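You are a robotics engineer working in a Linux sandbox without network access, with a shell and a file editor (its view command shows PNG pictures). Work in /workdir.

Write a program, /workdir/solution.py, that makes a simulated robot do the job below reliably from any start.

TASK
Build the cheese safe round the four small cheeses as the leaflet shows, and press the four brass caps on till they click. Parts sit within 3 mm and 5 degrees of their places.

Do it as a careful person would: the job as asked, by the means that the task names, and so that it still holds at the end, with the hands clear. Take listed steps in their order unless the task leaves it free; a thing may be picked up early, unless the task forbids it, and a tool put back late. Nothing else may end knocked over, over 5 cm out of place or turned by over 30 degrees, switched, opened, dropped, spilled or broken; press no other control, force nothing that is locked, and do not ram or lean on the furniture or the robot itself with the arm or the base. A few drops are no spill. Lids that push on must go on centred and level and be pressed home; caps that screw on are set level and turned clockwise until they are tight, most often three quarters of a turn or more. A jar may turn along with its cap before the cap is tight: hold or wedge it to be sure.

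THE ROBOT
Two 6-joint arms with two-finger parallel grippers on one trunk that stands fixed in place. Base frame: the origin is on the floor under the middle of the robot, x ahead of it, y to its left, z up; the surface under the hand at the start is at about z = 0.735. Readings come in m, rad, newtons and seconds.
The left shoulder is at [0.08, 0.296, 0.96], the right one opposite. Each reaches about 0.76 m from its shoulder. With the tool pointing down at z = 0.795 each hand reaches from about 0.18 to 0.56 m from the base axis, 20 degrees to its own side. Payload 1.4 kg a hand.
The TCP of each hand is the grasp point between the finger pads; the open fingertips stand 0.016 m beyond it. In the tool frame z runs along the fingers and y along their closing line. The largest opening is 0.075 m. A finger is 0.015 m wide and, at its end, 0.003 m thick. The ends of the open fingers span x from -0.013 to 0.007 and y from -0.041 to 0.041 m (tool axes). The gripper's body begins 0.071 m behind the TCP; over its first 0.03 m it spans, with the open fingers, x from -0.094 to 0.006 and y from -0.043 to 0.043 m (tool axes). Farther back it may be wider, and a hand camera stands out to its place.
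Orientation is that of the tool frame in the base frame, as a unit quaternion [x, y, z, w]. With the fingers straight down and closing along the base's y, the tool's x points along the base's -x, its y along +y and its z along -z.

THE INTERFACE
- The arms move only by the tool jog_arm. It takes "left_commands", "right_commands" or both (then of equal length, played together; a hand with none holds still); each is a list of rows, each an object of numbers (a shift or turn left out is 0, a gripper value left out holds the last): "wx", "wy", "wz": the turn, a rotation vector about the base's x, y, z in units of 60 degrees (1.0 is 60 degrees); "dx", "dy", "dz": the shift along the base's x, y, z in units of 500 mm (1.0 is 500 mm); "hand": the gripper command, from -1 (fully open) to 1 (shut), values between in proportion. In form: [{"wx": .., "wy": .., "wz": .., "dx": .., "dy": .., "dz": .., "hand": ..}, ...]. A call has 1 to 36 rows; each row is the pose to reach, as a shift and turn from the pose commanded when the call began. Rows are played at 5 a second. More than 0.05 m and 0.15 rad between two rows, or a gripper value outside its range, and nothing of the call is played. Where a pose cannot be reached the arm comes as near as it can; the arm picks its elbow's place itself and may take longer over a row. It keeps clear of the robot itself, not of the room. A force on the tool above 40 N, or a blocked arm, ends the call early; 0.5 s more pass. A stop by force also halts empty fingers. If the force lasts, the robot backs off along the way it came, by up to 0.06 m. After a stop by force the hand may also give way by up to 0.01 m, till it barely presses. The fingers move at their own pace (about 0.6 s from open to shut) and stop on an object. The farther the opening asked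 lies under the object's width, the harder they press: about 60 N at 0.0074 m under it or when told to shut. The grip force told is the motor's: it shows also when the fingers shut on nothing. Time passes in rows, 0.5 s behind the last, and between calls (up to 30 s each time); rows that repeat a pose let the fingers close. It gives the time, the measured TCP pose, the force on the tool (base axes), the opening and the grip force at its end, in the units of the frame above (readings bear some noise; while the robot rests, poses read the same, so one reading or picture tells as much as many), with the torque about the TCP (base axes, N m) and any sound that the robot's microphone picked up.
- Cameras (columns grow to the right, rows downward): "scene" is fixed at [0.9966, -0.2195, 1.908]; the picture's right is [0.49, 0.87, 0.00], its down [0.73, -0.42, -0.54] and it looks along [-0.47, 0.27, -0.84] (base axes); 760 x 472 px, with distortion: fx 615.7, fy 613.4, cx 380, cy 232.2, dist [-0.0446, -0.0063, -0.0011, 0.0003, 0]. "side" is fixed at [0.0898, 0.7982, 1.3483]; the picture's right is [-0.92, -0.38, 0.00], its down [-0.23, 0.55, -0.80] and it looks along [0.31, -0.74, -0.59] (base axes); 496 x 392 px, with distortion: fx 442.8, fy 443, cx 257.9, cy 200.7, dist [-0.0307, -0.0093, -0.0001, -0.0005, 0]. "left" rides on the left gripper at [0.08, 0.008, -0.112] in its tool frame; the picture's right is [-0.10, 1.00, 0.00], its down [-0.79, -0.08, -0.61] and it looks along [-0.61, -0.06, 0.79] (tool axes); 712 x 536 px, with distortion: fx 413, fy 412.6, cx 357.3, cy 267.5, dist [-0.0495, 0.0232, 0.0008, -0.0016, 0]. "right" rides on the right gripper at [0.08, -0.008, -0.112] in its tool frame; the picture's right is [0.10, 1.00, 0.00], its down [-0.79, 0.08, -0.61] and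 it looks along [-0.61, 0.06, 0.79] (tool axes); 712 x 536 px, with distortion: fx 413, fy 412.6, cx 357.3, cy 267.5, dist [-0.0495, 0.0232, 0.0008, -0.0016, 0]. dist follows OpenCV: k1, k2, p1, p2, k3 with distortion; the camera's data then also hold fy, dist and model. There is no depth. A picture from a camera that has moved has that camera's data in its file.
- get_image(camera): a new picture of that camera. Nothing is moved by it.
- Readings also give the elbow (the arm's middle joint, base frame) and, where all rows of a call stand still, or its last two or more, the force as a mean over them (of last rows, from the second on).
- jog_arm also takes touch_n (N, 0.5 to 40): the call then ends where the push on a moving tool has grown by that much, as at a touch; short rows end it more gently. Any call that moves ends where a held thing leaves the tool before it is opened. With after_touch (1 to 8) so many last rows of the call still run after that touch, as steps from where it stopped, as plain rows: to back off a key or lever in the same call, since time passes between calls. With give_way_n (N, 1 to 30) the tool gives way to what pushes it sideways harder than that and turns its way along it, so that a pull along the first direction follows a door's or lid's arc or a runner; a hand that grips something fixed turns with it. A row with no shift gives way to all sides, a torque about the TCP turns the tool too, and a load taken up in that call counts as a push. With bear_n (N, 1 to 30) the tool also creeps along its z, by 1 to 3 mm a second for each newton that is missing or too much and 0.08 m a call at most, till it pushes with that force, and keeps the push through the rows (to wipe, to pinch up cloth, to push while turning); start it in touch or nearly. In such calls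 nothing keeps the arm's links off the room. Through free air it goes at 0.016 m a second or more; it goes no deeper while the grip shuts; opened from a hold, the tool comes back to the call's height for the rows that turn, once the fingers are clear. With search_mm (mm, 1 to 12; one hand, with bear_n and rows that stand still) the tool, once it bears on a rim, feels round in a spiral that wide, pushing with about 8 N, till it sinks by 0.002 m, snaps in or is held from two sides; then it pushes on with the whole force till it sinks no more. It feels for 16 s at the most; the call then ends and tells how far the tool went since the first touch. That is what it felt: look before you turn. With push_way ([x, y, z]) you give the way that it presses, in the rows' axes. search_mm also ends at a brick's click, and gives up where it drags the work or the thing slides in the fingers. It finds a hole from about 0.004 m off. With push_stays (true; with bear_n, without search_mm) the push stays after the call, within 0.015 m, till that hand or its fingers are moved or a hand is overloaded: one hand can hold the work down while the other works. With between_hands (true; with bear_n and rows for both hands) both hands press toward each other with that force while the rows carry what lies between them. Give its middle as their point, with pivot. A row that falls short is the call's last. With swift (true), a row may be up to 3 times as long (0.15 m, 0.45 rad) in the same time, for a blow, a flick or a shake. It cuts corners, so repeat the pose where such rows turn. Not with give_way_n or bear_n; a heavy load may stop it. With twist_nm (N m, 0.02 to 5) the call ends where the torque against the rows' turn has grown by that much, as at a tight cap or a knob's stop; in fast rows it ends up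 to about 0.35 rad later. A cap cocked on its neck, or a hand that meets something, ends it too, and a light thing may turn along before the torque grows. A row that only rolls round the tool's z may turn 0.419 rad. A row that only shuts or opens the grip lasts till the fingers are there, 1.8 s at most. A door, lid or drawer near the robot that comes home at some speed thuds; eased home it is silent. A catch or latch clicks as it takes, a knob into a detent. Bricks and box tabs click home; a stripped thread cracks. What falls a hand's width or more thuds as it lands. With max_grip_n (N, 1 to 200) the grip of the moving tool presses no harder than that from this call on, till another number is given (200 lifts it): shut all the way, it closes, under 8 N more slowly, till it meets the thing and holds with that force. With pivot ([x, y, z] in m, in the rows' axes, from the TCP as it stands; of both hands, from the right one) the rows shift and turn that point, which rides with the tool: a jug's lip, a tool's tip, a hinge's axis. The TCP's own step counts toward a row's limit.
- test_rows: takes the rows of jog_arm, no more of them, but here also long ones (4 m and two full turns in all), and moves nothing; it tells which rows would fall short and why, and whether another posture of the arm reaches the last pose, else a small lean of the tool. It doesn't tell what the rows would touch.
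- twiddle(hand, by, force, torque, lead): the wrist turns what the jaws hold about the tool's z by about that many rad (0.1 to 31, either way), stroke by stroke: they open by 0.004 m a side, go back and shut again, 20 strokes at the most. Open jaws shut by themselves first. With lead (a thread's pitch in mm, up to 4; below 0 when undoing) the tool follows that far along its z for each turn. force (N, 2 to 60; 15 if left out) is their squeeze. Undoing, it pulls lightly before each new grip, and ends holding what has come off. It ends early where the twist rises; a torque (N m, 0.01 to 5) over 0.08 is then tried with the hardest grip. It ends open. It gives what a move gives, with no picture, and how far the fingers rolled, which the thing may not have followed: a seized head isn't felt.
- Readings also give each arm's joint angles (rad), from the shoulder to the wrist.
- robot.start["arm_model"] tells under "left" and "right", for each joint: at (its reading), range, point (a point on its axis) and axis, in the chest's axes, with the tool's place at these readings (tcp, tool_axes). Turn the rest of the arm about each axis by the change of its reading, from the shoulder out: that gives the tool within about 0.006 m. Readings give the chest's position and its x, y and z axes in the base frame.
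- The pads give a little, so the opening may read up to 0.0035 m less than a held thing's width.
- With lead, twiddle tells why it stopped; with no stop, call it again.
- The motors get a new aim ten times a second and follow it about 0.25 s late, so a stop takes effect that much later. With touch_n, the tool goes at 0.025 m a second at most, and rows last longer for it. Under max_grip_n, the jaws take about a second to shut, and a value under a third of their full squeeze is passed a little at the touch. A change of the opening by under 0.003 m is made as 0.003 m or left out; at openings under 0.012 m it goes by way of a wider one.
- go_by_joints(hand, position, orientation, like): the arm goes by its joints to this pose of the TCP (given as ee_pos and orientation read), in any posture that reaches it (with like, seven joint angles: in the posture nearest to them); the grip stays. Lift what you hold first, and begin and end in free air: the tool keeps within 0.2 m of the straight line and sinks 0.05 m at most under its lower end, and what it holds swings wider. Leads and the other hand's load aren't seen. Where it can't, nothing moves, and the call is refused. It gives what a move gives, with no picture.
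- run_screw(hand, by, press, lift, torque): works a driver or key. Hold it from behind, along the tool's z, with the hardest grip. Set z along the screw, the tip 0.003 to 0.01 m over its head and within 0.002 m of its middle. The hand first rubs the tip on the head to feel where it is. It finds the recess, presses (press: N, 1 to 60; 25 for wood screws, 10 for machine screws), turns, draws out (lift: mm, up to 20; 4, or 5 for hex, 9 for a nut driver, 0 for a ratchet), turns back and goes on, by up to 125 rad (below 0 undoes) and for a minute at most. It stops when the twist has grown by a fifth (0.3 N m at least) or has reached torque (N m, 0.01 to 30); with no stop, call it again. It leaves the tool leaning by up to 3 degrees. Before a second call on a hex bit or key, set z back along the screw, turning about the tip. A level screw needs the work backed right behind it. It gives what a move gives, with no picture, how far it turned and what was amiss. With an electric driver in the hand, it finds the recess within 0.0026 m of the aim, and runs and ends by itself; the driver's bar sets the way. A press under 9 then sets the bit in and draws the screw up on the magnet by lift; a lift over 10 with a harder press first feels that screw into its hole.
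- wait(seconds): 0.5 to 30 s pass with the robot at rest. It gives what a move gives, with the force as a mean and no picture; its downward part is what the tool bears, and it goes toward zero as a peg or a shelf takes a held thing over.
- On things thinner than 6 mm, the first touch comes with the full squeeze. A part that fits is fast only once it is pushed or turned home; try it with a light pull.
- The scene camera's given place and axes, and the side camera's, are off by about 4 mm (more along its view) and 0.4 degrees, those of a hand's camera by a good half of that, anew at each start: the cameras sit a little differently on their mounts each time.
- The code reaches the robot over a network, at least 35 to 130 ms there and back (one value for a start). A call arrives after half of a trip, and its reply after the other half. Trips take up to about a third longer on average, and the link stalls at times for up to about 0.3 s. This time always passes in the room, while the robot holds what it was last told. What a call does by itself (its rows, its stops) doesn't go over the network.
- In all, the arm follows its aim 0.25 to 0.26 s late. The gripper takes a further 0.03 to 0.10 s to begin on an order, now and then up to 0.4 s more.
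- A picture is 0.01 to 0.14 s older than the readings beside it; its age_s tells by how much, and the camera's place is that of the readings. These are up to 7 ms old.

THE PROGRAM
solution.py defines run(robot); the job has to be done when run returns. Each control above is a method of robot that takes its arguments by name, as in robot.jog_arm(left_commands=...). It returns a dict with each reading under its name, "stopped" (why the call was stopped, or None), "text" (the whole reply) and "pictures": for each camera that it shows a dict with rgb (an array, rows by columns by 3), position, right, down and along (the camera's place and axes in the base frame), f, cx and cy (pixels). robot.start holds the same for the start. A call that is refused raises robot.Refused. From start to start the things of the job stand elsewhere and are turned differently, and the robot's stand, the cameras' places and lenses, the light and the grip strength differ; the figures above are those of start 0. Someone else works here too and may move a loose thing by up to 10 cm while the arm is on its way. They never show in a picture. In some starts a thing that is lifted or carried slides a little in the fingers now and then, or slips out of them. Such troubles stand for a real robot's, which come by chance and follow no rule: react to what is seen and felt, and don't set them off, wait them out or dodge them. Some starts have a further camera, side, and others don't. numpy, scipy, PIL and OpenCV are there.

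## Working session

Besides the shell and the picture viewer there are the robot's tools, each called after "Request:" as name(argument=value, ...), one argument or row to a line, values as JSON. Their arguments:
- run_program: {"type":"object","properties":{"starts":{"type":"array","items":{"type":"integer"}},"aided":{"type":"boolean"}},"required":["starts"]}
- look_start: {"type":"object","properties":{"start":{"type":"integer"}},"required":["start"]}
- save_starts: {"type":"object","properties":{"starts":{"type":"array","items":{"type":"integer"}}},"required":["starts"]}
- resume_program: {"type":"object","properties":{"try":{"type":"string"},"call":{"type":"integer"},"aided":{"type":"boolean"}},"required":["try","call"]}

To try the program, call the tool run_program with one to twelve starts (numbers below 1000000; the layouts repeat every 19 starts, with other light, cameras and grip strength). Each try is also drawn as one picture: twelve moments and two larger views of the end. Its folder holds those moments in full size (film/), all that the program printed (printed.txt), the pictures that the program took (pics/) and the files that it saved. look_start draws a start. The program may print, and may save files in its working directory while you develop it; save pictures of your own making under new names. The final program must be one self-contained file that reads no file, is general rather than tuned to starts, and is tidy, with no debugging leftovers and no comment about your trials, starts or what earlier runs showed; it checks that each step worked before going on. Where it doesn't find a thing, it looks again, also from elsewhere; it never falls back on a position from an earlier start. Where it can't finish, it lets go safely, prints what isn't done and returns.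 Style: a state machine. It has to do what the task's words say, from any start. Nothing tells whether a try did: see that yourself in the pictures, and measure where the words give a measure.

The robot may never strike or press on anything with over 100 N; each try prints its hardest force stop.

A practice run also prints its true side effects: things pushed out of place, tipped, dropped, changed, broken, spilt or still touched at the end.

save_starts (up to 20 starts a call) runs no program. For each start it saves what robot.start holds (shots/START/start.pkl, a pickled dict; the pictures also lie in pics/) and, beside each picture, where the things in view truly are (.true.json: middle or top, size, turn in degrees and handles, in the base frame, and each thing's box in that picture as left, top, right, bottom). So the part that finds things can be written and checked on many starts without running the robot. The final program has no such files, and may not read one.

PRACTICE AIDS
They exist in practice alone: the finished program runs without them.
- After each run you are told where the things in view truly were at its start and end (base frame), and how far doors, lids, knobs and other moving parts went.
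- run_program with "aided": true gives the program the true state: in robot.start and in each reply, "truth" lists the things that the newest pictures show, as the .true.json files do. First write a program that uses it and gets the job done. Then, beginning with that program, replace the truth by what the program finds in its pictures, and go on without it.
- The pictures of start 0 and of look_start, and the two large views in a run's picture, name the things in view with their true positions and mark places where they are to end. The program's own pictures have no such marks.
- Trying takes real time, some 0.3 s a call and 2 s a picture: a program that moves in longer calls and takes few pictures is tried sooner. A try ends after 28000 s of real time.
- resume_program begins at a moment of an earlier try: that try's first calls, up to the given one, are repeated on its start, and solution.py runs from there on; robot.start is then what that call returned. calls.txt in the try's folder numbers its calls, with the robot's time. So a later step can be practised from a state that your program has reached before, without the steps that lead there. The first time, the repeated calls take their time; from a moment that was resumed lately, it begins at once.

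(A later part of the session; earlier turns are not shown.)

```bash
cd /workdir; cat src/40_fit* src/45_seek* src/50_belief*
```

```text
# ---------------------------------------------------------------- fitting a shape to a picture

class Outline:
    """Edge samples of a shape at a pose T in the camera's axes, as they fall in the picture."""

    def __init__(self, picture, edges, T):
        self.edges, self.cue = edges, edges[:, CUE].astype(int)
        P = apply(T, edges[:, AT])
        self.uv = picture.project(P)
        along = unit(picture.project(P + 1e-4 * edges[:, ALONG] @ T[:3, :3].T) - self.uv)
        normal = np.c_[-along[:, 1], along[:, 0]]
        inward = picture.project(P + 1e-4 * edges[:, INWARD] @ T[:3, :3].T) - self.uv
        self.normal = normal * np.where((normal * inward).sum(1) < 0, -1, 1)[:, None]
        n = self.normal * picture.focal / P[:, 2:]
        pull = np.c_[n, -(n * P[:, :2]).sum(1) / P[:, 2]] @ T[:3, :3]
        self.slope = np.c_[pull, np.cross(edges[:, AT], pull)]      # pixels along the normal per change of pose

    def weigh(self, root):
        """For a doubt of root times its transpose: how each sample moves with it, and how much each should count.
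        The few samples that alone fix some direction count for more."""
        slope = self.slope @ root
        say = (slope @ np.linalg.inv(slope.T @ slope + np.eye(6) * len(slope) * 0.05) * slope).sum(1) + 1e-9
        return slope, 0.4 / len(say) + 0.6 * say / say.sum()


def search_pose(picture, edges, T, root, rng):
    """Coarse to fine random search for the pose, among those that the doubt allows, whose edges show best."""
    edges = edges[::max(1, len(edges) // 130)]
    outline = Outline(picture, edges, T)
    slope, weight = outline.weigh(root)
    gram = slope.T @ (slope * weight[:, None])
    reach = np.sqrt(np.trace(gram))
    if reach < 1.2:
        return T
    levels = [w for w in (12, 8, 5, 3, 2, 1.5) if w <= max(1.5, 0.6 * reach)]
    z = np.vstack([np.zeros((1, 6)), rng.normal(size=(int(np.clip(120 * reach, 300, 1800)), 6)) * 1.25])
    for width in levels + [1.5]:
        d = z @ root.T
        R = T[:3, :3] @ Rotation.from_rotvec(d[:, 3:]).as_matrix()
        P = edges[:, AT] @ R.transpose(0, 2, 1) + apply(T, d[:, :3])[:, None]
        uv = picture.project(P.astype(np.float32))
        step = contrast(picture.cues(width / 2 if width > 2 else 0), outline.cue,
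                        uv + outline.normal * width, uv - outline.normal * width)
        step[np.any((uv < 1) | (uv > picture.size - 2), -1)] = 0.15
        order = np.argsort(0.006 * (z ** 2).sum(1) - step @ weight)
        best = z[order[:24]]
        jitter = np.linalg.cholesky(np.linalg.inv(gram * (3.0 / width) ** 2 + np.eye(6) * 3))
        z = np.vstack([best, np.repeat(best, 18, 0) + rng.normal(size=(24 * 18, 6)) @ jitter.T])
    return T @ step_pose(root @ best[0])


def find_edges(picture, outline, reach):
    """For each sample: the distance to the likeliest edge along its normal, and how clear that edge is."""
    s = np.arange(-np.ceil(reach) - 2, np.ceil(reach) + 2.1, 0.5)
    path = outline.uv + s[:, None, None] * outline.normal
    beside = np.c_[-outline.normal[:, 1], outline.normal[:, 0]]
    colour = sum(pick(picture.rgb, path + beside * k) for k in (-1.0, 0.0, 1.0)) / 3
    change = np.linalg.norm(colour[3:] + colour[2:-1] - colour[1:-2] - colour[:-3], axis=2) / 2
    middle, s = (path[1:-2] + path[2:-1]) / 2, (s[1:-2] + s[2:-1]) / 2
    clear = contrast(picture.cues(0), outline.cue, middle + 1.5 * outline.normal, middle - 1.5 * outline.normal)
    clear = np.where(outline.cue == ANY, np.maximum(clear, np.minimum(change / 25, 0.7)), clear)
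    peak = np.zeros(change.shape, bool)
    peak[1:-1] = (change[1:-1] >= change[2:]) & (change[1:-1] > change[:-2]) & (change[1:-1] > 3)
    merit = peak * np.maximum(clear, 0) * np.sqrt(np.minimum(change, 30)) * np.exp(-(s[:, None] / reach) ** 2)
    k, i = np.clip(merit.argmax(0), 1, len(s) - 2), np.arange(len(outline.uv))
    a, b, c = change[k - 1, i], change[k, i], change[k + 1, i]
    offset = s[k] + 0.5 * np.clip(0.5 * (a - c) / np.minimum(a - 2 * b + c, -1e-6), -1, 1)
    return offset, np.where(merit[k, i] > 0, np.clip((clear[k, i] - 0.1) / 0.5, 0, 1), 0)


class Fit:
    """What a picture tells of a pose: information and evidence about its change from the expected one."""

    def __init__(self, picture, visible, expected, cov, rng, rough=0.0):
        self.T, self.share, self.count, self.surprise = expected, 0.0, 0, 0.0
        edges = visible(expected)
        if len(edges) < 8:
            return
        root = np.linalg.cholesky(cov + np.eye(6) * 1e-14)
        T = search_pose(picture, edges, expected, root, rng)
        prior, glare = np.linalg.inv(cov + np.eye(6) * 1e-14), 0.0
        blur = np.hypot(1, rough * picture.focal[0] / np.linalg.norm(T[:3, 3]))
        for turn, reach in enumerate(np.array([2, 1, 0.5, 0]) + 1.5 * blur):
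            if turn < 2:
                edges = visible(T)
                if len(edges) < 8:
                    return
            outline = Outline(picture, edges, T)
            offset, clear = find_edges(picture, outline, reach)
            now = pose_step(inv(expected) @ T)
            wanted = offset + outline.slope @ now
            for _ in range(4):
                weight = clear / (1 + ((wanted - outline.slope @ now - glare) / (0.4 * reach)) ** 2) ** 2
                weight /= (0.35 * blur) ** 2 * (3 + weight.sum() / 25)       # neighbouring samples share their errors
                common = weight / (weight.sum() + (0.3 * blur) ** -2)        # all edges may show a little too far out or in
                pull = (outline.slope - common @ outline.slope) * weight[:, None]
                self.information, self.evidence = pull.T @ outline.slope, pull.T @ wanted
                now = np.linalg.solve(prior + self.information, self.evidence)
                glare = common @ (wanted - outline.slope @ now)
            T = expected @ step_pose(now)
        self.T, self.edges = T, edges
        self.miss, self.glare = wanted - outline.slope @ now - glare, glare
        self.found = (clear > 0.3) & (np.abs(self.miss) < blur)
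        self.count, self.share = len(edges), self.found @ outline.weigh(root)[1]
        self.surprise, self.misfit = now @ prior @ now, np.where(self.found, np.abs(self.miss) / blur, 1).mean()



# ---------------------------------------------------------------- seeking a thing anywhere on the table

PALE, MINT, GOLD, WALNUT, STRIPED = range(5)
TABLE_TOP = np.array([(0.205, -0.56), (0.88, 0.56)])


def spots(xs, ys, zs):
    return np.array(list(itertools.product(*map(np.atleast_1d, (xs, ys, zs)))), float)


def fence(half_x, half_y, z):
    """Spots round a rectangle."""
    share = np.array([-0.7, 0, 0.7])
    return np.vstack([spots((-half_x, half_x), share * half_y, z), spots(share * half_x, (-half_y, half_y), z)])


def hoop(radius, z):
    return circle(radius, z, ANY, count=8)[:, AT] / MM


class Clue:
    """One way for a thing to lie on the table, and the colours that it shows then.
    Marks are (spots in mm, tint, weight): with a negative weight the tint should end before those spots."""

    def __init__(self, shape, step, yaws, marks, rest=np.eye(4), loose=(0.7, 0.2), least=0.3):
        self.shape, self.step, self.rest, self.least, self.loose = shape, step * MM, rest, least, loose
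        self.yaws = np.array(yaws) * DEG
        self.marks = [(P * MM, tint, weight) for P, tint, weight in marks]

    def doubt(self, T, sideways, yaw):
        """The covariance of a pose that lies this way, give or take mm and degrees on the table."""
        A = adjoint(inv(T) @ pose(None, apply(T, self.shape.middle)))
        return A @ spread(np.array([sideways, sideways, self.loose[0]]), np.array([self.loose[1], self.loose[1], yaw])) @ A.T

    def seeds(self, picture, eye, unexplained, area):
        """The likeliest poses, each with its score."""
        xs, ys = (np.arange(a, b, self.step) for a, b in area.T)
        grid = spots(xs, ys, TABLE)
        seen = apply(inv(eye), grid).astype(np.float32)
        shown = picture.shows(seen, -30)
        if not shown.any():
            return []
        grid, seen = grid[shown], seen[shown]
        scores = np.zeros((len(self.yaws), len(grid)))
        for P, tint, weight in self.marks:
            image = np.where(unexplained, picture.tints[tint], np.float32(0.3))
            image[[0, -1]] = image[:, [0, -1]] = 0.3
            for score, yaw in zip(scores, self.yaws):
                uv = picture.project((P @ rz(yaw).T @ eye[:3, :3]).astype(np.float32)[:, None] + seen)
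                score += weight * np.hstack([pick(image, part) for part in np.array_split(uv, 1 + len(grid) // 30000, 1)]).mean(0)
        best, found = scores.max(0), []
        while len(found) < 8 and best.max() > self.least:
            k = best.argmax()
            found.append((best[k], pose(rz(self.yaws[scores[:, k].argmax()]), grid[k]) @ self.rest))
            best[np.linalg.norm(grid - grid[k], axis=1) < 3.5 * self.step] = 0
        return found


def all_clues():
    card = np.vstack([spots(149 * t, (-180, -60, 60, 180), 5 + 257 * t) for t in (0.1, 0.5, 0.9)])
    beside_card = np.vstack([spots(149 * t, (-240, 240), 5 + 257 * t) for t in (0.1, 0.5, 0.9)])
    pins, rails, square = (-78, -26, 26, 78), (-75, -25, 25, 75), range(0, 90, 10)
    return {
        "leaflet": [Clue(SHAPES["leaflet"], 14, range(-36, 37, 6), [
            (card, PALE, 0.6), (spots((15, 170), (-190, 0, 190), 3), PALE, 0.4), (beside_card, PALE, -0.3),
            (fence(118, 235, 0) + (95, 0, 0), PALE, -0.5)], least=0.25)],
        "base": [Clue(SHAPES["base"], 9, square, [(fence(76, 76, 28), PALE, 0.6), (spots((-40, 0, 40), (-40, 0, 40), 21), PALE, 0.4),
                                                  (fence(112, 112, 14), PALE, -0.8)])],
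        "roof": [Clue(SHAPES["roof"], 9, square, [(fence(74, 74, 10), MINT, 0.6), (fence(38, 38, 21), MINT, 0.4),
                                                  (fence(102, 102, 5), MINT, -0.8)])],
        "holder": [Clue(row_shape("holder"), 6, range(-30, 31, 6), [
            (spots(rails, (-52, -20, 20, 52), 109), MINT, 0.6), (spots(rails, (-53, 53), (50, 85)), MINT, 0.4),
            (spots(rails, (-75, 75), 112), MINT, -0.35), (spots((-97, 97), (-40, 0, 40), 112), MINT, -0.35)], least=0.2)],
        "stand": [Clue(row_shape("stand"), 6, range(48, 133, 7), [
            (spots(pins, 0, (136, 142, 148)), GOLD, 0.5), (spots(pins, 0, (50, 80, 110)), GOLD, 0.2), (fence(99, 21, 14), WALNUT, 0.5),
            (spots((-104, -52, 0, 52, 104), 0, 146), GOLD, -0.3), (fence(122, 44, 4), WALNUT, -0.4)], least=0.15)],
        "rack": [Clue(SHAPES["rack"], 7, square, [(spots((-42, -20, 20, 42), (-42, -20, 20, 42), 9), STRIPED, 1),
                                                  (fence(72, 72, 5), STRIPED, -1)], least=0.2)],
        "cheese": [Clue(SHAPES["cheese"], 5, [0], [(hoop(11, 24), PALE, 1), (hoop(36, 17), PALE, -0.8)], shift(0, 0, 0.005), (4, 10), 0.45)],
        "cap": [Clue(SHAPES["cap"], 3, [0], [(hoop(5.5, 9), GOLD, 1), (hoop(22, 9), GOLD, -1)], rest, (1, 2), 0.45)
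                for rest in (pose(ry(np.pi / 2), (-0.011, 0, 0.009)), np.eye(4))]}


CLUES = all_clues()


# ---------------------------------------------------------------- where things are, and how surely

class Belief:
    """One Kalman filter over the arms' errors, the cameras' errors and the poses of all things."""

    def __init__(self):
        self.cov, self.nodes = np.zeros((0, 0)), []

    def add(self, node, cov):
        node.block = slice(len(self.cov), len(self.cov) + len(cov))
        self.cov = np.pad(self.cov, (0, len(cov)))
        self.cov[node.block, node.block] = cov
        self.nodes.append(node)

    def relative(self, origin, node):
        """A node's pose in the axes of another (None for the room's), and how that varies with the state."""
        T, J = node.locate()
        if origin is None:
            return T, J
        A, K = origin.locate()
        T = inv(A) @ T
        return T, J - adjoint(inv(T)) @ K

    def doubt(self, origin, node):
        J = self.relative(origin, node)[1]
        return J @ self.cov @ J.T

    def learn(self, origin, node, information, evidence):
        """Takes in a measurement of a node's pose, given as a change from what relative() tells."""
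        T, J = self.relative(origin, node)
        shared = self.cov @ J.T
        prior = J @ shared
        mix = np.linalg.inv(np.eye(6) + information @ prior)
        wanted = T @ step_pose(prior @ mix @ evidence)
        self.correct(shared @ mix @ evidence)
        rest = pose_step(inv(self.relative(origin, node)[0]) @ wanted)
        self.correct(shared @ mix @ information @ rest)
        self.cov -= shared @ mix @ information @ shared.T
        self.cov = (self.cov + self.cov.T) / 2

    def correct(self, change):
        for node in self.nodes:
            node.correct(change[node.block])

    def rewrite(self, block, J, noise):
        """Replaces some states by J times the old state, plus noise."""
        rows = J @ self.cov
        own = rows @ J.T + noise
        self.cov[block], self.cov[:, block] = rows, rows.T
        self.cov[block, block] = own


class Frame:
    """A pose that rides on a parent, or stands in the room."""

    def __init__(self, belief, T, cov, parent=None):
        self.belief, self.local, self.parent = belief, T, parent
        belief.add(self, cov)

    @property
    def T(self):
        return self.local if self.parent is None else self.parent.T @ self.local

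    def locate(self):
        T, J = (np.eye(4), np.zeros((6, len(self.belief.cov)))) if self.parent is None else self.parent.locate()
        J = adjoint(inv(self.local)) @ J
        J[:, self.block] += np.eye(6)
        return T @ self.local, J

    def correct(self, change):
        self.local = self.local @ step_pose(change)

    def loosen(self, cov):
        self.belief.cov[self.block, self.block] += cov

    def reset(self, T, cov, parent=None):
        self.local, self.parent = T, parent
        self.belief.rewrite(self.block, np.zeros((6, len(self.belief.cov))), cov)

    def hand_to(self, parent):
        """From now on it rides on another parent."""
        self.local, J = self.belief.relative(parent, self)
        self.parent = parent
        self.belief.rewrite(self.block, J, 0)


# ---------------------------------------------------------------- an arm's chain
# Joints: swing, shoulder, elbow, wrist pitch, wrist yaw and roll, all zero with the arm straight up.

UPPER_ARM, FOREARM, WRIST, BEND = 0.264, 0.25225, 0.074, 0.2402
WRIST_TO_TCP = shift(0.044, 0, 0.16635)
JOINT_AXES = (2, 1, 1, 1, 0, 2)
LOWEST = np.array([-2.5, -1.5359, 0.0349, -1.5359, -1.5359, -2.0595])
HIGHEST = np.array([2.5, 2.0595, 3.0543, 1.5359, 1.5359, 2.0595])
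WEIGHTS = ((1, 0.13, 1.2), (2, 0.12, 1.0), (3, 0.04, 0.45), (4, 0.03, 0.4), (5, 0.08, 0.6))   # link, reach, kg


class Chain:
    """An arm's links: as its motors report them, and as they truly lie, which is learnt from pictures."""

    LINKS, SAG, PLAY, SLOP = slice(0, 36), slice(36, 40), 40, slice(41, 47)
    SLOP_SIZE = np.array([0.1, 0.07, 0.08, 0.12, 0.1, 0.1]) * DEG

    def __init__(self, belief, side, q):
        self.belief, self.q, self.slack = belief, q, 0.0
        self.root = np.array([0.06, 0.3 if side == "left" else -0.3, 0.96])
        self.drawn = [shift(*self.root), shift(0.02, 0, 0), pose(ry(-BEND), (0, 0, UPPER_ARM)),
                      pose(ry(BEND), (0, 0, FOREARM)), shift(0, 0, WRIST), np.eye(4)]
        self.errors = np.zeros(47)
        self.errors[self.SAG], self.errors[self.PLAY] = np.array([0.03, 0.03, 0.4, 0.4]) * DEG, 0.15 * DEG
        links = np.repeat([(7 * MM, 0.7 * DEG)] + [(0.7 * MM, 0.08 * DEG)] * 5, 3, 1)
        links[np.arange(6), 3 + np.array(JOINT_AXES)] = np.array([1.5, 1.5, 1.5, 2.5, 2.5, 3]) * DEG
        belief.add(self, np.diag(np.r_[links.ravel(), np.array([0.06, 0.08, 0.25, 0.3, 0.05]) * DEG, self.SLOP_SIZE] ** 2))
        self.correct(0)

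    def correct(self, change):
        self.errors += change
        self.built = [D @ step_pose(e) for D, e in zip(self.drawn, self.errors[self.LINKS].reshape(6, 6))]

    @staticmethod
    def unfold(links, q):
        frames = [np.eye(4)]
        for j, link in enumerate(links):
            frames.append(frames[-1] @ link @ pose(turn_about(JOINT_AXES[j], q[..., j])))
        return frames[1:] + [frames[-1] @ WRIST_TO_TCP]

    def reported(self, q):
        """The tool's pose as the robot reads and takes it."""
        return self.unfold(self.drawn, q)[-1]

    def strain(self, q):
        """The torques that the arm's weight puts on shoulder, elbow and wrist."""
        F = self.unfold(self.drawn, q)
        moments = [(k, kg * 9.81, F[k][..., :3, 3] + reach * F[k][..., :3, 2]) for k, reach, kg in WEIGHTS]
        return np.stack([sum(w * (np.cross(UP, p - F[j][..., :3, 3]) * F[j][..., :3, JOINT_AXES[j]]).sum(-1)
                             for k, w, p in moments if k >= j) for j in range(1, 5)], -1)

    def frames(self, q):
        """Where the links and, last, the tool truly lie at these joint readings."""
        true = q + self.errors[self.SLOP]
        true[..., 0] += self.slack * self.errors[self.PLAY]
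        true[..., 1:5] += self.errors[self.SAG] * self.strain(q)
        return self.unfold(self.built, true)

    @property
    def T(self):
        return self.frames(self.q)[-1]

    def locate(self):
        F = self.frames(self.q)
        back, own = inv(F[-1]), np.zeros((6, len(self.errors)))
        for j in range(6):
            own[:, 6 * j:6 * j + 6] = adjoint(back @ (F[j - 1] if j else np.eye(4)) @ self.built[j])
        joints = own[:, np.arange(6) * 6 + 3 + JOINT_AXES]
        own[:, self.SAG], own[:, self.PLAY], own[:, self.SLOP] = joints[:, 1:5] * self.strain(self.q), joints[:, 0] * self.slack, joints
        J = np.zeros((6, len(self.belief.cov)))
        J[:, self.block] = own
        return F[-1], J

    def advance(self, q, asked=None):
        """The joints now read q, after being asked along some postures. What was learnt about their slop fades.
        The swing joint has play: the arm trails its motor, from -1 to 1 times that play."""
        asked = q[None] if asked is None else asked
        way = np.maximum(np.abs(asked - self.q).max(0) - 0.3 * DEG, np.abs(q - self.q))
        keep = np.exp(-(way + 0.3 * way.max()) / (np.array([1, 12, 12, 12, 12, 5]) * DEG))
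        block = slice(self.block.start + self.SLOP.start, self.block.stop)
        J = np.zeros((6, len(self.belief.cov)))
        J[:, block] = np.diag(keep)
        self.belief.rewrite(block, J, np.diag(self.SLOP_SIZE ** 2 * (1 - keep ** 2)))
        self.errors[self.SLOP] *= keep
        friction, swing = min(abs(asked[-1, 0] - q[0]), 0.4 * DEG), self.q[0]
        for aim, lag in [(a, friction + 0.02 * DEG) for a in asked[:, 0]] + [(q[0], 0.08 * DEG)]:
            step = np.clip(swing, aim - lag, aim + lag) - swing
            swing, self.slack = swing + step, np.clip(self.slack - step / max(self.errors[self.PLAY], 0.05 * DEG), -1, 1)
        self.q = q

    def joints_for_reported(self, T):
        """Joint readings for reported tool poses; out of reach, those of the stretched arm."""
        W = (T @ inv(WRIST_TO_TCP))[..., :3, 3] - self.root
        swing = heading(W)
        M = rz(-swing) @ T[..., :3, :3]
        yaw, pitch = -np.arcsin(np.clip(M[..., 1, 2], -1, 1)), np.arctan2(M[..., 0, 2], M[..., 2, 2]) % (2 * np.pi)
        N = rx(-yaw) @ ry(-pitch) @ M
        out, up = np.hypot(W[..., 0], W[..., 1]) - 0.02 - WRIST * np.sin(pitch), W[..., 2] - WRIST * np.cos(pitch)
        fold = np.arccos(np.clip((out ** 2 + up ** 2 - UPPER_ARM ** 2 - FOREARM ** 2) / (2 * UPPER_ARM * FOREARM), -1, 1))
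        shoulder = np.arctan2(out, up) - np.arctan2(FOREARM * np.sin(fold), UPPER_ARM + FOREARM * np.cos(fold))
        return np.stack([swing, shoulder, fold + BEND, pitch - shoulder - fold - BEND, yaw, heading(N[..., 0])], -1)

    def joints_for(self, T, rounds=4):
        """Joint readings that truly bring the tool to T, and how many rad are to spare (below 0: out of reach)."""
        ideal = self.joints_for_reported(T)
        q = ideal.copy()
        for _ in range(rounds):
            q = q + wrap(ideal - self.joints_for_reported(self.frames(q)[-1]))
        spare = np.minimum(q - LOWEST, HIGHEST - q).min(-1)
        straight = np.minimum(q[..., 2], ideal[..., 2]) - BEND - 0.15
        return q, np.minimum(np.minimum(spare, straight), 1.35 - np.abs(q[..., 4]))
```

```bash
cd /workdir; cat src/60_arm*
```

```text
# ---------------------------------------------------------------- moving an arm

class Trouble(Exception):
    """A step did not go as it should."""


class NoWay(Trouble):
    """A move could not be planned; nothing has moved."""


DOWN = np.diag([-1.0, 1.0, -1.0])
STIFFNESS = np.array([80.0, 80, 80, 10, 10, 10])        # N m per rad
SHAKE = np.array([0.6, 1.2, -1.2, 1, 1, 1]) * DEG


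def tool_pose(p, head=0.0, tilt=0.0):
    """The tool at p, its back towards the heading head, and its fingers tilted that way from straight down."""
    return pose(rz(head) @ ry(-tilt) @ DOWN, p)


class Arm(Chain):
    def __init__(self, cell, side):
        self.cell, self.side, self.held, self.clicked = cell, side, None, False
        self.claims = []            # postures that the other arm has to leave free
        self.signs = np.array([1, 1, 1, 1, 1, 1]) if side == "right" else np.array([-1, 1, 1, 1, -1, -1])
        super().__init__(cell.belief, side, self.joint_reading(cell.robot.start))
        self.read(cell.robot.start)
        self.aim, self.aim_known = self.reported(self.q), False
        self.trim = np.array([0, -0.08, -0.14, 0.11, 0, 0]) * DEG

    def joint_reading(self, reply):
        return (np.array(reply[self.side + "_joint angles"])[[0, 1, 3, 4, 5, 6]] - [0, 0, 0, 0, np.pi / 2, 0]) * self.signs

    def read(self, reply, asked=None):
        """Takes in a reply; joint angles and tool pose are noisy each in its way, so both are used."""
        q = self.joint_reading(reply)
        F = self.unfold(self.drawn, q)
        told = pose(Rotation.from_quat(reply[self.side + "_orientation"]).as_matrix(), reply[self.side + "_ee_pos"])
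        J = np.array([adjoint(inv(F[-1]) @ F[j])[:, 3 + JOINT_AXES[j]] for j in range(6)]).T
        noise = spread(0.15, 0.045) / (0.04 * DEG) ** 2
        self.advance(q + J.T @ np.linalg.solve(J @ J.T + noise, pose_step(inv(F[-1]) @ told)), asked)
        self.opening, self.squeeze = reply[self.side + "_opening"], reply[self.side + "_grasp_force"]
        self.force = np.array(reply.get(self.side + "_mean force") or reply[self.side + "_wrist_force"])

    def play(self, aims, opening=None, **options):
        """Sends reported tool poses as rows and lets the arm come to rest."""
        aims = aims + aims[-1:] * 2
        for first in range(0, len(aims), 36):
            part = aims[first:first + 36]
            steps = [np.r_[(T[:3, 3] - self.aim[:3, 3]) / 0.5, rotvec(T[:3, :3] @ self.aim[:3, :3].T) / (60 * DEG)] for T in part]
            rows = [dict(zip(("dx", "dy", "dz", "wx", "wy", "wz"), map(float, s))) for s in steps]
            for row in rows if opening is not None else ():
                row["hand"] = float(np.clip(1 - 2 * opening / WIDEST, -1, 1))
            reply = self.call("jog_arm", **{self.side + "_commands": rows}, **options)
            stopped = reply["stopped"] or next((key for key in reply if "out of reach" in key), None)
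            self.aim, self.clicked = part[-1], self.clicked or "click" in reply["text"]
            self.read(reply, None if stopped else self.joints_for_reported(np.array(part)))
            if stopped:
                self.aim, self.aim_known = self.reported(self.q), False
                raise Trouble(stopped)

    def call(self, control, **arguments):
        try:
            return getattr(self.cell.robot, control)(**arguments)
        except self.cell.robot.Refused as refusal:
            raise Trouble(str(refusal)) from refusal

    def set_aim(self):
        """In free air: makes the commanded pose a known one again."""
        T = self.reported(self.q)
        self.read(self.call("go_by_joints", hand=self.side, position=T[:3, 3].tolist(),
                            orientation=Rotation.from_matrix(T[:3, :3]).as_quat().tolist()))
        self.aim, self.aim_known = T, True

    def grip(self, opening, force=200):
        self.play([self.aim], opening, max_grip_n=force)

    # -- room to move

    def balls(self, F, opening, held=True):
        """Hand, arm and load as balls, for link frames F."""
        parts = [placed(F[-1], hand_balls(round(opening / MM))), self.limb_balls(F)]
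        if held and self.held:
            parts.append(placed(F[-1] @ self.held.local, self.held.shape.balls))
        return np.concatenate(parts, -2)

    @staticmethod
    def limb_balls(F):
        spots = [(1, 0.13, 0.05), (1, 0.2, 0.05), (2, 0, 0.058), (2, 0.06, 0.046), (2, 0.12, 0.044), (2, 0.18, 0.044),
                 (3, 0, 0.046), (3, 0.04, 0.044), (4, 0, 0.044)]
        return np.concatenate([placed(F[k], np.array([[0, 0, z, r]])) for k, z, r in spots], -2)

    def bulk(self, F):
        """A few large balls round the arm, to keep the two arms apart."""
        tip = self.opening / MM / 2
        hand = np.array([(-4, tip, 0, 18), (-4, -tip, 0, 18), (-25, 0, -40, 45), (-44, 30, -70, 52), (-44, -30, -70, 52),
                         (-44, 0, -130, 42), (30, 0, -118, 25), (85, 0, -119, 32)]) * MM
        parts = [placed(F[-1], hand), self.limb_balls(F)]
        if self.held:
            parts.append(placed(F[-1] @ self.held.local, self.held.shape.balls[::9] + (0, 0, 0, 0.01)))
        return np.concatenate(parts, -2)

    def room(self, q, opening=None, held=True, ignore=(), far=0.04):
        """The least gap to everything else, for each row of joint readings."""
        F = self.frames(q)
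        balls = self.balls(F, self.opening if opening is None else opening, held)
        gap = clearance(balls, self.cell.obstacles(ignore), far)
        gap = np.minimum(gap, (balls[..., 2] - balls[..., 3] - self.cell.floor(balls)).min(1))
        if self.other not in ignore:
            mine = self.bulk(F)
            others = self.other.bulk(self.other.frames(np.array([self.other.q, *self.other.claims]))).reshape(-1, 4)
            apart_by = np.linalg.norm(mine[:, :, None, :3] - others[:, :3], axis=-1) - mine[..., 3:] - others[:, 3]
            gap = np.minimum(gap, apart_by.min((1, 2)) - 0.012)
        return np.minimum(gap, self.room_to_self(F))

    def room_to_self(self, F):
        """Keeps the hand off the trunk, the shelf and its own upper arm."""
        P, radius = np.split(placed(F[-1], hand_balls(75)[-34:]), [3], -1)
        shelf = np.maximum(P[..., 0] - 0.165, P[..., 2] - 0.92)
        shoulder = np.linalg.norm(P - self.root, axis=-1) - 0.1
        return (np.minimum(np.minimum(shelf, shoulder), P[..., 0] - 0.125) - radius[..., 0]).min(1)

    # -- paths

    def stride(self, a, b):
        """About how far the hand goes between two postures."""
        return (np.abs(a - b) * [0.5, 0.5, 0.4, 0.25, 0.2, 0.12]).sum(-1)

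    def ways_out(self, q, margin):
        """From a tight spot: straight ways up or back along the fingers, each as far as needed to gain room."""
        T, gap, ways = self.frames(q)[-1], self.room(q[None])[0], [[q]]
        for direction in (UP, unit(UP - T[:3, 2]), -T[:3, 2]) if gap < margin else ():
            line, spare = self.joints_for(pose(T[:3, :3], T[:3, 3] + np.arange(1, 15)[:, None] * 0.012 * direction), 2)
            gaps = self.room(line)
            good = np.cumprod((spare > 0.02) & (gaps > gap - 0.003)) > 0
            if good.any():
                ways.append([q, *line[:np.argmax(np.minimum(gaps[good], margin + 0.004)) + 1]])
        return ways

    def path_to(self, goal, margin=0.022):
        """A path, as legs of postures, that keeps the margin or nearly as much as its ends have."""
        exits = [self.ways_out(q, margin) for q in (self.q, goal)]
        mouths = np.array([way[-1] for ways in exits for way in ways])
        spots, gaps = self.frames(mouths)[-1][:, :3, 3], self.room(mouths)

        def free(q):
            away = np.linalg.norm(self.frames(q)[-1][:, None, :3, 3] - spots, axis=-1)
            return self.room(q) > np.minimum((gaps - 0.002 + 0.25 * np.maximum(away - 0.01, 0)).min(1), margin)

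        def joined(a, b):
            line = np.linspace(a, b, int(self.stride(a, b) / 0.015) + 3)[1:-1]
            return free(line[len(line) // 8::max(1, len(line) // 4)]).all() and free(line).all()

        def legs(out, corners, back):
            return [leg for leg in (out[1:], *([q] for q in corners), [back[-1]], back[-2::-1]) if leg]

        for out, back in itertools.product(*exits):
            if joined(out[-1], back[-1]):
                return legs(out, [], back)
        trees = [[(way, [way[-1]]) for way in ways] for ways in exits]
        for width in (0.15, 0.25, 0.35, 0.5, 0.5, 0.7):
            share = self.cell.rng.uniform(-0.1, 1.1, (150, 1))
            via = self.q + share * (goal - self.q) + self.cell.rng.normal(size=(150, 6)) * width * [0.6, 1, 1, 1, 0.6, 0.6]
            via = np.clip(via, LOWEST + (0.1, 0.1, 0.42, 0.1, 0.25, 0.1), HIGHEST - (0.1, 0.1, 0.1, 0.1, 0.25, 0.1))
            via = via[free(via)]
            for q in via[np.argsort(self.stride(via, self.q) + self.stride(via, goal))][:20]:
                links = []
                for tree, ways in zip(trees, exits):
                    near = tree[:len(ways)] + sorted(tree[len(ways):], key=lambda node: self.stride(node[1][-1], q))[:2]
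                    links.append(next((node for node in near if joined(node[1][-1], q)), None))
                    if links[-1]:
                        tree.append((links[-1][0], links[-1][1] + [q]))
                if all(links):
                    (out, ahead), (back, behind) = links
                    return legs(out, ahead[1:] + [q] + behind[:0:-1], back)
        raise NoWay("no free path")

    def rest(self):
        """Gets out of the other arm's way and out of the cameras' sight."""
        s = 1 if self.side == "left" else -1
        goal = self.joints_for(tool_pose((0.29, 0.46 * s, 1.06), 0.6 * s, 0.2))[0]
        if self.stride(self.q, goal) > 0.03:
            self.travel(goal, False)

    def travel(self, goal, first=True):
        """Goes round everything to a posture; if it comes first, the other arm makes way."""
        if not self.aim_known and self.room(self.q[None])[0] > 0.012:
            self.set_aim()
        way = np.linspace(self.q, goal, 12)
        if first and (self.room(way) < np.minimum(self.room(way, ignore=[self.other]), 0.035)).any() and not self.other.held:
            self.other.rest()
        start, aims = self.joints_for_reported(self.aim), []
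        for leg in self.path_to(goal):
            for corner in leg:
                T = self.reported(np.linspace(start, corner, 12))
                steps = np.array([apart(A, B) for A, B in zip(T, T[1:])]).max(0) * 11
                rows = int(1.35 * max(steps[0] / 0.044, steps[1] / 0.135, np.abs(corner - start).max() / 0.17)) + 1 + (len(leg) == 1)
                t = np.linspace(0, 1, rows + 1)[1:, None]
                aims += list(self.reported(start + (corner - start) * (0.3 * t + 0.7 * t * t * (3 - 2 * t))))
                start = corner
            aims += aims[-1:]
        self.play(aims)

    # -- fine moves

    def steer(self, *corners, step=0.015):
        """Commands one posture after the other, in rows of at most this step."""
        start, aims = self.joints_for_reported(self.aim), []
        for corner in corners:
            way, turn = apart(self.reported(start), self.reported(corner))
            rows = int(max(way / step, turn / (6 * step))) + 1
            aims += list(self.reported(np.linspace(start, corner, rows + 1)[1:]))
            start = corner
        self.play(aims)

    def line(self, T, step=0.015):
        """Takes the tool straight to a true pose."""
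        start = self.frames(self.joints_for_reported(self.aim))[-1]
        way, turn = apart(start, T)
        rows = int(max(way / step, turn / (5 * step))) + 1
        q, spare = self.joints_for(np.array([between(start, T, (k + 1) / rows) for k in range(rows)]))
        if spare.min() < -0.08:
            raise NoWay("out of reach")
        self.steer(*q, step=0.022)

    def levers(self, q, point):
        """How a point that rides with the tool (given in the room) moves with each joint."""
        F = self.frames(q)
        return np.array([np.cross(F[j][:3, JOINT_AXES[j]], point - F[j][:3, 3]) for j in range(6)]).T

    def pushing(self, q, point, force):
        """The command under which the soft joints, held at q, push with this force at a point."""
        return q + self.levers(q, point).T @ force / STIFFNESS

    def go(self, T):
        q, spare = self.joints_for(T)
        if spare < 0:
            raise NoWay("out of reach")
        self.travel(q)

    def settle(self, T, point, within, tries=4, shake=1.0):
        """Brings the tool to T, judged sideways at a point in its axes. A fading shake frees the joints of friction."""
        goal = self.joints_for(T)[0]
        for _ in range(tries):
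            self.steer(*[goal + self.trim + a * shake * SHAKE for a in (0.6, -0.5, 0.4, -0.3, 0.2, 0)], step=0.03)
            self.trim = np.clip(self.trim + 0.3 * (goal - self.q), -0.4 * DEG, 0.4 * DEG)
            miss = apply(self.T, point) - apply(T, point)
            if np.linalg.norm(miss[:2]) < within:
                break
        return miss

    def jiggle(self, q, shake):
        """Commands a posture and shakes about it, so that the joints and a load in touch don't stick."""
        self.steer(q, *[q + a * shake * SHAKE for a in (1, -1, 1, -1, 0)], step=0.0055)

    def nodded(self, q, point, drop):
        """The posture in which the shoulder alone has taken a point of the tool's axes lower by drop.
        The other joints stay stuck in their friction, so this move keeps to its line."""
        lever = self.levers(q, apply(self.frames(q)[-1], point))[2, 1]
        return q + np.eye(6)[1] * -drop / lever
```

```bash
cd /workdir; cat src/70_cell*
```

```text
# ---------------------------------------------------------------- the table as the robot knows it

KIT = {"base": 1, "roof": 1, "holder": 1, "panel": 4, "stand": 1, "post": 4, "leaflet": 1, "rack": 1, "cheese": 4, "cap": 4}
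TURNS = {SHAPES["rack"]: (range(0, 180, 30), 8), SHAPES["cap"]: (range(0, 360, 45), 16), SHAPES["cheese"]: ((0,), 0.1),
         SHAPES["leaflet"]: ((-4, 0, 4), 3)}
LANDMARKS = {"base": 3.0, "roof": 2.0, "panel": 1.0, "rack": 0.8, "post": 0.5}      # how surely each is fitted
PATCHES = spots(np.arange(0.23, 0.84, 0.05), np.arange(-0.5, 0.51, 0.05), TABLE + 0.01)
CHART = np.stack(np.meshgrid(np.arange(120) * 0.01, np.arange(200) * 0.01 - 1, indexing="ij"), -1)


class Thing(Frame):
    def __init__(self, belief, kind):
        super().__init__(belief, np.eye(4), spread(1, 1))
        self.kind, self.shape = kind, SHAPES[kind]
        self.known = self.sure = self.home = False          # found, seen from near by, in its place
        self.glances = 0                                    # spent on it since it was last found
        self.handy = False                                  # will be within reach when its turn comes
        self.members, self.whole = [], None                 # the parts that stand fast in it, and its shape with them

    @property
    def looks(self):
        return self.whole if self.members else self.shape

    def carry(self, members):
        self.members, self.whole = members, joined(self.shape, [(t.local, t.shape) for t in members])

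    @property
    def middle(self):
        return apply(self.T, self.shape.middle)

    def play(self, size):
        """The covariance of a slip by about this many mm: in the fingers if it is held, else where it stands."""
        if isinstance(self.parent, Arm):
            A, cov = adjoint(inv(self.local)), spread(np.array([1, 0.2, 1]) * size, np.array([0.4, 1.5, 0.4]) * size)
        else:
            A = adjoint(inv(self.T) @ pose(None, self.middle))
            cov = spread(np.array([1, 1, 0.3]) * size, np.array([0.3, 0.3, 1.5]) * size)
        return A @ cov @ A.T


class Cell:
    """The robot, its cameras and the things before it."""

    def __init__(self, robot):
        self.robot, self.belief, self.rng = robot, Belief(), np.random.default_rng(0)
        self.arms = {side: Arm(self, side) for side in SIDES}
        self.left, self.right = self.arms.values()
        self.left.other, self.right.other = self.right, self.left
        self.cameras, self.lenses = {}, {}
        self.things = [Thing(self.belief, kind) for kind, count in KIT.items() for _ in range(count)]
        for name, data in robot.start["pictures"].items():
            self.lenses[name] = Picture(name, data)
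            if name in SIDES:
                self.cameras[name] = Frame(self.belief, MOUNTS[name], spread(np.array([1.3, 1.3, 3]), 0.22), self.arms[name])
            else:
                self.cameras[name] = Frame(self.belief, self.lenses[name].given, spread(np.array([4, 4, 8]), 0.4))
        self.imagined, self.decoys, self.unseen = [], [], np.ones(len(PATCHES), bool)
        self.last_loss = PATCHES.mean(0)
        self.chart()

    def known(self, *kinds):
        return [t for t in self.things if t.known and (not kinds or t.kind in kinds)]

    def obstacles(self, ignore=()):
        gone = {place.kind for place in self.imagined}
        there = [t for t in self.known() if t not in ignore and t.kind not in gone and not isinstance(t.parent, Arm)]
        return [(t.T, t.shape) for t in there] + [(place.seats()[0], SHAPES[place.kind]) for place in self.imagined]

    @contextlib.contextmanager
    def when_filled(self, places):
        """Plans made meanwhile reckon with the safe as it will stand."""
        self.imagined = places
        try:
            yield
        finally:
            self.imagined = []

    def chart(self):
        """Sets how low the arms may go. They keep high until the tall things are known, and always away from the kit."""
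        sure = [t for t in self.known() if t.sure]
        self.ground = np.full(CHART.shape[:2], 0.16)
        if {"holder", "stand"} <= {t.kind for t in sure}:
            away = np.min([np.linalg.norm(CHART - t.middle[:2], axis=-1) - t.shape.radius for t in sure], 0)
            self.ground = np.clip(away - 0.1, 0, 0.16)
        if "leaflet" not in {t.kind for t in sure}:
            self.ground = self.ground + 3 * np.maximum(CHART[..., 0] - 0.6, 0)

    def floor(self, P):
        i, j = (np.clip((P[..., k] - CHART[0, 0, k]) / 0.01, 0, CHART.shape[k] - 1).astype(int) for k in (0, 1))
        return TABLE + self.ground[i, j]

    def snap(self, camera):
        return Picture(camera, self.robot.get_image(camera=camera)["pictures"][camera])

    def blockers(self, but=None, postures=None):
        """All that may hide a thing from a camera: (pose, shape) pairs."""
        found = [(t.T, t.shape) for t in self.known() if not but or t not in (but, *but.members)]
        for arm in self.arms.values():
            F = arm.frames((postures or {}).get(arm, arm.q))
            found += [(F[-1], hand_shape(round(arm.opening / MM)))] + [(F[k], shape) for k, shape in LIMBS]
        return found

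    def sight(self, picture, camera_pose, shape, blockers):
        """A function that tells which edges of a shape the picture shows, at a pose in the camera's axes."""
        others = [(inv(T) @ camera_pose, other) for T, other in blockers]

        def visible(T):
            E = shape.seen_from(inv(T)[:3, 3])
            P = apply(T, E[:, AT])
            shown = picture.shows(P)
            return E[shown][~hidden(others, P[shown])]
        return visible

    def see_fingers(self, picture):
        """Learns from the fingers' outline how a hand's camera sits on it."""
        arm, camera = self.arms[picture.camera], self.cameras[picture.camera]
        edges = hand_shape(round(arm.opening / MM, 1)).edges
        fit = Fit(picture, lambda T: edges, inv(camera.local), self.belief.doubt(camera, arm), self.rng)
        if fit.share > 0.6:
            self.belief.learn(camera, arm, fit.information * 0.5, fit.evidence * 0.5)
        return fit

    def match(self, picture, thing, more=0):
        camera = self.cameras[picture.camera]
        visible = self.sight(picture, camera.T, thing.looks, self.blockers(thing))
        return Fit(picture, visible, self.belief.relative(camera, thing)[0], self.belief.doubt(camera, thing) + more,
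                   self.rng, thing.shape.rough)

    def in_view(self, picture, thing):
        """The share of a thing's edges that the picture should show."""
        camera = self.cameras[picture.camera]
        T = self.belief.relative(camera, thing)[0]
        if not picture.shows(apply(T, thing.looks.balls[::7, :3])).any():
            return 0.0
        shown = self.sight(picture, camera.T, thing.looks, self.blockers(thing))(T)
        return len(shown) / np.clip(len(thing.looks.seen_from(inv(T)[:3, 3])), 1, 300) * (len(shown) >= 14)

    def look(self, camera, *wanted):
        return self.study(self.snap(camera), *wanted)

    def study(self, picture, *wanted):
        """Learns from a few landmarks and the wanted things in a picture. Tells for each in sight whether it was found."""
        eye, members = self.cameras[picture.camera], [m for t in self.things for m in t.members]
        shares = {t: self.in_view(picture, t) for t in self.known() if t in wanted or t.kind in LANDMARKS and t not in members}
        worth = {t: share * LANDMARKS.get(t.kind, 0.2) / max(0.2, np.linalg.norm(t.T[:3, 3] - eye.T[:3, 3]))
                 for t, share in shares.items() if share > (0.15 if t in wanted else 0.25)}
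        order = sorted(worth, key=worth.get, reverse=True)
        seen = {t: self.see(picture, t, 0.72 if t in wanted else 0.62) for k, t in enumerate(order) if k < 4 or t in wanted}
        return {t: found or t in wanted and self.see(picture, t, 0.55, (2, 6)) for t, found in seen.items()}

    def see(self, picture, thing, least, slips=()):
        """Fits one thing and learns from it. It may have slipped by some mm, if it fits much better that way."""
        def merit(fit):
            return fit.share * (fit.surprise < 30)

        fit, more = self.match(picture, thing), 0
        for slip in map(thing.play, slips):
            other = self.match(picture, thing, slip) if merit(fit) < 0.8 else fit
            if merit(other) > max(0.66, merit(fit) + 0.12):
                fit, more = other, slip
        if merit(fit) > least:
            thing.loosen(more)
            self.belief.learn(self.cameras[picture.camera], thing, fit.information, fit.evidence)
        return bool(merit(fit) > least)

    def unexplained(self, picture):
        """The pixels that no known thing accounts for."""
        back, mask = inv(self.cameras[picture.camera].T), np.zeros(picture.rgb.shape[:2], np.uint8)
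        for T, shape in self.blockers():
            for solid in shape.solids:
                P = apply(back @ T, solid.corners)
                if P[:, 2].min() > 0.02 and np.abs(picture.project(P)).max() < 1e4:
                    cv2.fillConvexPoly(mask, cv2.convexHull(picture.project(P).astype(np.int32)), 1)
        return cv2.dilate(mask, np.ones((3, 3))) == 0

    def best_pose(self, picture, clue, seed, blockers, sideways=None):
        """Fits a shape near a seed, in all the turns that colours don't tell apart. Gives the fit and its merit."""
        eye, shape = self.cameras[picture.camera].T, clue.shape
        turns, yaw = TURNS.get(shape, ((0,), 5))
        visible, middle, best = self.sight(picture, eye, shape, blockers), apply(seed, shape.middle), (0.0, None)
        for turn in turns if shape is not SHAPES["cap"] or lean(seed) > 1 else (0,):
            T = pose(rz(turn * DEG), middle) @ moved(seed, -middle)
            fit = Fit(picture, visible, inv(eye) @ T, clue.doubt(T, sideways or 0.8 * clue.step / MM, yaw), self.rng, shape.rough)
            if fit.count > 0.4 * len(shape.seen_from(inv(fit.T)[:3, 3])):
                best = max(best, (fit.share - 0.1 * fit.misfit, eye @ fit.T), key=lambda pair: pair[0])
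        return best

    def near(self, picture, thing):
        return np.linalg.norm(thing.middle - self.cameras[picture.camera].T[:3, 3]) < 0.4 + 1.2 * thing.shape.radius

    def seek(self, picture, kind):
        """Looks all over a picture for the missing things of a kind, and takes in those that it finds."""
        missing = [t for t in self.things if t.kind == kind and not t.known]
        if not missing or kind not in CLUES:
            return
        eye, unexplained, blockers, found = self.cameras[picture.camera].T, self.unexplained(picture), self.blockers(), []
        for clue in CLUES[kind]:
            for score, seed in clue.seeds(picture, eye, unexplained, TABLE_TOP)[:len(missing) + 3]:
                merit, T = self.best_pose(picture, clue, seed, blockers)
                if merit > 0.55:
                    found.append((merit + 0.5 * score, T, clue))
        for merit, T, clue in sorted(found, key=lambda entry: -entry[0]):
            middle = apply(T, clue.shape.middle)
            core = apply(T, clue.shape.middle + 0.7 * (clue.shape.balls[:, :3] - clue.shape.middle))
            decoy = any(k == kind and picture.camera not in trusted and np.linalg.norm(middle - spot) < 0.02
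                        for k, spot, trusted in self.decoys)
            if missing and not decoy and clearance(np.c_[core, 0 * core[:, 0]][None], self.obstacles())[0] > 0:
                self.take_in(picture, missing.pop(0), clue, T)
                note("  found", kind, middle, round(merit, 2))

    def take_in(self, picture, thing, clue, T):
        """Enters a thing that has been found."""
        eye = self.cameras[picture.camera]
        thing.reset(T, clue.doubt(T, 15, 12))
        fit = Fit(picture, self.sight(picture, eye.T, clue.shape, self.blockers()), inv(eye.T) @ T, clue.doubt(T, 2, 2), self.rng,
                  clue.shape.rough)
        if fit.count:
            self.belief.learn(eye, thing, fit.information, fit.evidence)
        thing.shape, thing.known, thing.sure, thing.glances = clue.shape, True, False, 0
        if self.near(picture, thing) and fit.share > 0.7 and self.in_view(picture, thing) > 0.6:
            self.confirm(thing)

    def confirm(self, thing):
        """A thing has been seen from near by. The parts that stand in it now count one by one."""
        thing.shape, thing.sure, thing.glances = SHAPES[thing.kind], True, 0
        kind, poses = ROWS.get(thing.kind, (None, ()))
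        for part, local in zip((t for t in self.things if t.kind == kind), poses):
            part.reset(local, spread(np.array([0.7, 0.7, 0.4]), 0.6), thing)
            part.known = part.sure = True

    def lose(self, thing):
        thing.known = thing.sure = thing.handy = False
        self.unseen[:], self.last_loss = True, thing.middle

    def misplace(self, thing, origin):
        """A part has left the hand. A post or panel may have slid back to where it stood."""
        self.lose(thing)
        if thing.kind in ("post", "panel") and np.linalg.norm((thing.T - origin)[:2, 3]) < 0.03:
            thing.reset(origin, spread(2, 2))
            thing.known = True

    def check(self, thing):
        """Looks closely at a thing that is only guessed. What no close look confirms is dropped."""
        thing.glances += 1
        self.glance(thing.middle, thing)
        if thing.known and not thing.sure and thing.glances > 3:
            self.decoys.append((thing.kind, thing.middle, ()))
            self.lose(thing)

    def scan(self, picture):
        """Takes stock in a picture: checks what was only seen from afar, and seeks what is missing."""
        eye = self.cameras[picture.camera]
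        guessed = [t for t in self.known() if not t.sure and self.near(picture, t) and self.in_view(picture, t) > 0.6]
        seen = self.study(picture, *(t for t in guessed if t.kind not in ("rack", "cheese", "cap")))
        if np.trace(self.belief.doubt(None, eye)[3:, 3:]) > (1.5 * DEG) ** 2 and self.known("base"):
            return
        for thing in guessed:
            if seen.get(thing) and thing.kind != "rack":
                self.confirm(thing)
            else:
                self.lose(thing)
                self.decoys.append((thing.kind, thing.middle, SIDES))
                note("  again", thing.kind, thing.middle)
        for kind in KIT:
            self.seek(picture, kind)
        if picture.camera in SIDES:
            self.unseen &= ~self.in_sight(self.arms[picture.camera], self.arms[picture.camera].q, PATCHES)
        self.chart()

    def in_sight(self, arm, q, P, but=None):
        """Which points a hand's camera sees well from a posture."""
        eye = arm.frames(q)[-1] @ self.cameras[arm.side].local
        P = apply(inv(eye), P)
        good = self.lenses[arm.side].shows(P, 25) & (np.linalg.norm(P, axis=1) < 0.4 + (1.2 * but.shape.radius if but else 0.1))
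        good[good] = ~hidden([(inv(T) @ eye, shape) for T, shape in self.blockers(but, {arm: q})], P[good])
        return good

    def glance(self, spot, thing=None, arms=None):
        """Brings an empty hand to where its camera sees a spot, or a thing there, and most of what else is in doubt."""
        guessed = [t for t in self.known() if not t.sure]
        others = np.vstack([PATCHES[self.unseen], *(t.middle + UP * t.shape.radius for t in guessed)])
        worth = np.r_[np.full(self.unseen.sum(), 0.01), np.full(len(guessed), 0.15)]
        own = apply(thing.T, thing.shape.balls[::1 + len(thing.shape.balls) // 40, :3]) if thing else spot[None]
        marks = [t for t in self.known("base", "roof") if t is not thing]
        views = []
        for arm in arms or [arm for arm in self.arms.values() if not arm.held]:
            for q in self.vantages(arm, spot, (0.3, 0.36) if thing is None or thing.shape.radius < 0.1 else (0.36, 0.46))[:40]:
                merit = 4 * self.in_sight(arm, q, own, thing).mean() + self.in_sight(arm, q, others) @ worth - arm.stride(arm.q, q)
                merit += 0.5 * max((self.in_sight(arm, q, t.T[:3, 3] + 0.08 * np.c_[CORNERS, (0.3,) * 4], t).mean() for t in marks), default=0)
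                views.append((merit, arm, q))
        for _, arm, q in sorted(views, key=lambda view: -view[0])[:4]:
            try:
                arm.travel(q)
            except NoWay:
                continue
            return self.scan(self.snap(arm.side))

    def vantages(self, arm, spot, ranges=(0.2, 0.25, 0.32, 0.42)):
        """Free postures from which a hand's camera sees a spot just past the fingertips; the nearer ones first."""
        way, slope, far, roll = (a.ravel() for a in np.meshgrid(np.arange(0, 360, 20) * DEG, np.arange(15, 80, 15) * DEG,
                                                                ranges, np.arange(-80, 81, 40) * DEG))
        R = rz(way) @ ry(slope) @ np.array([[0, 0, 1.0], [1, 0, 0], [0, 1, 0]]) @ rz(roll)
        eyes = spot - R[:, :, 2] * far[:, None]
        q, spare = arm.joints_for(pose(R @ rx(-15 * DEG), eyes) @ inv(self.cameras[arm.side].local), 1)
        order = [k for k in np.argsort(far + self.rng.uniform(0, 0.15, len(far))) if spare[k] > 0.12][:260]
        return q[order][arm.room(q[order], WIDEST) > 0.03] if order else q[:0]

    def information(self, arm, q, thing, origin):
        """What a hand's camera would tell of a thing from a posture, in the axes of a pose."""
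        eye, lens = arm.frames(q)[-1] @ self.cameras[arm.side].local, self.lenses[arm.side]
        T = inv(eye) @ thing.T
        edges = self.sight(lens, eye, thing.looks, self.blockers(thing, {arm: q}))(T)
        if len(edges) < 14:
            return np.zeros((6, 6))
        slope = Outline(lens, edges, T).slope @ adjoint(inv(thing.T) @ origin)
        return slope.T @ slope / (0.5 + len(edges) / 100)

    def watch(self, arm, thing, carrier, spot, anew=False):
        """Brings an empty hand to where its camera best tells how a thing lies to its carrier, at a spot."""
        origin = pose(None, spot)
        A = adjoint(inv(origin) @ thing.T)
        prior = np.linalg.inv(A @ self.belief.doubt(carrier, thing) @ A.T + spread(1.5, 1.5))
        scale = np.array([1, 1, 0.3, 0.03, 0.03, 0.06]) ** 2

        def doubt_after(q):
            own = self.information(arm, q, thing, origin)
            rest = self.information(arm, q, carrier, origin) + np.linalg.inv(spread(3, 0.7))
            after = np.linalg.inv(prior + own @ np.linalg.solve(own + rest, rest))
            return np.sqrt(np.diag(after) @ scale) + 0.1 * MM * arm.stride(arm.q, q) * (-1 if anew else 1)

        stay = [arm.q] if arm.room(arm.q[None])[0] > 0.025 and not anew else []
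        for q in sorted(stay + list(self.vantages(arm, spot)[:36]), key=doubt_after)[:3]:
            try:
                if arm.stride(arm.q, q) > 0:
                    arm.travel(q, False)
                return True
            except NoWay:
                continue
        return False
```

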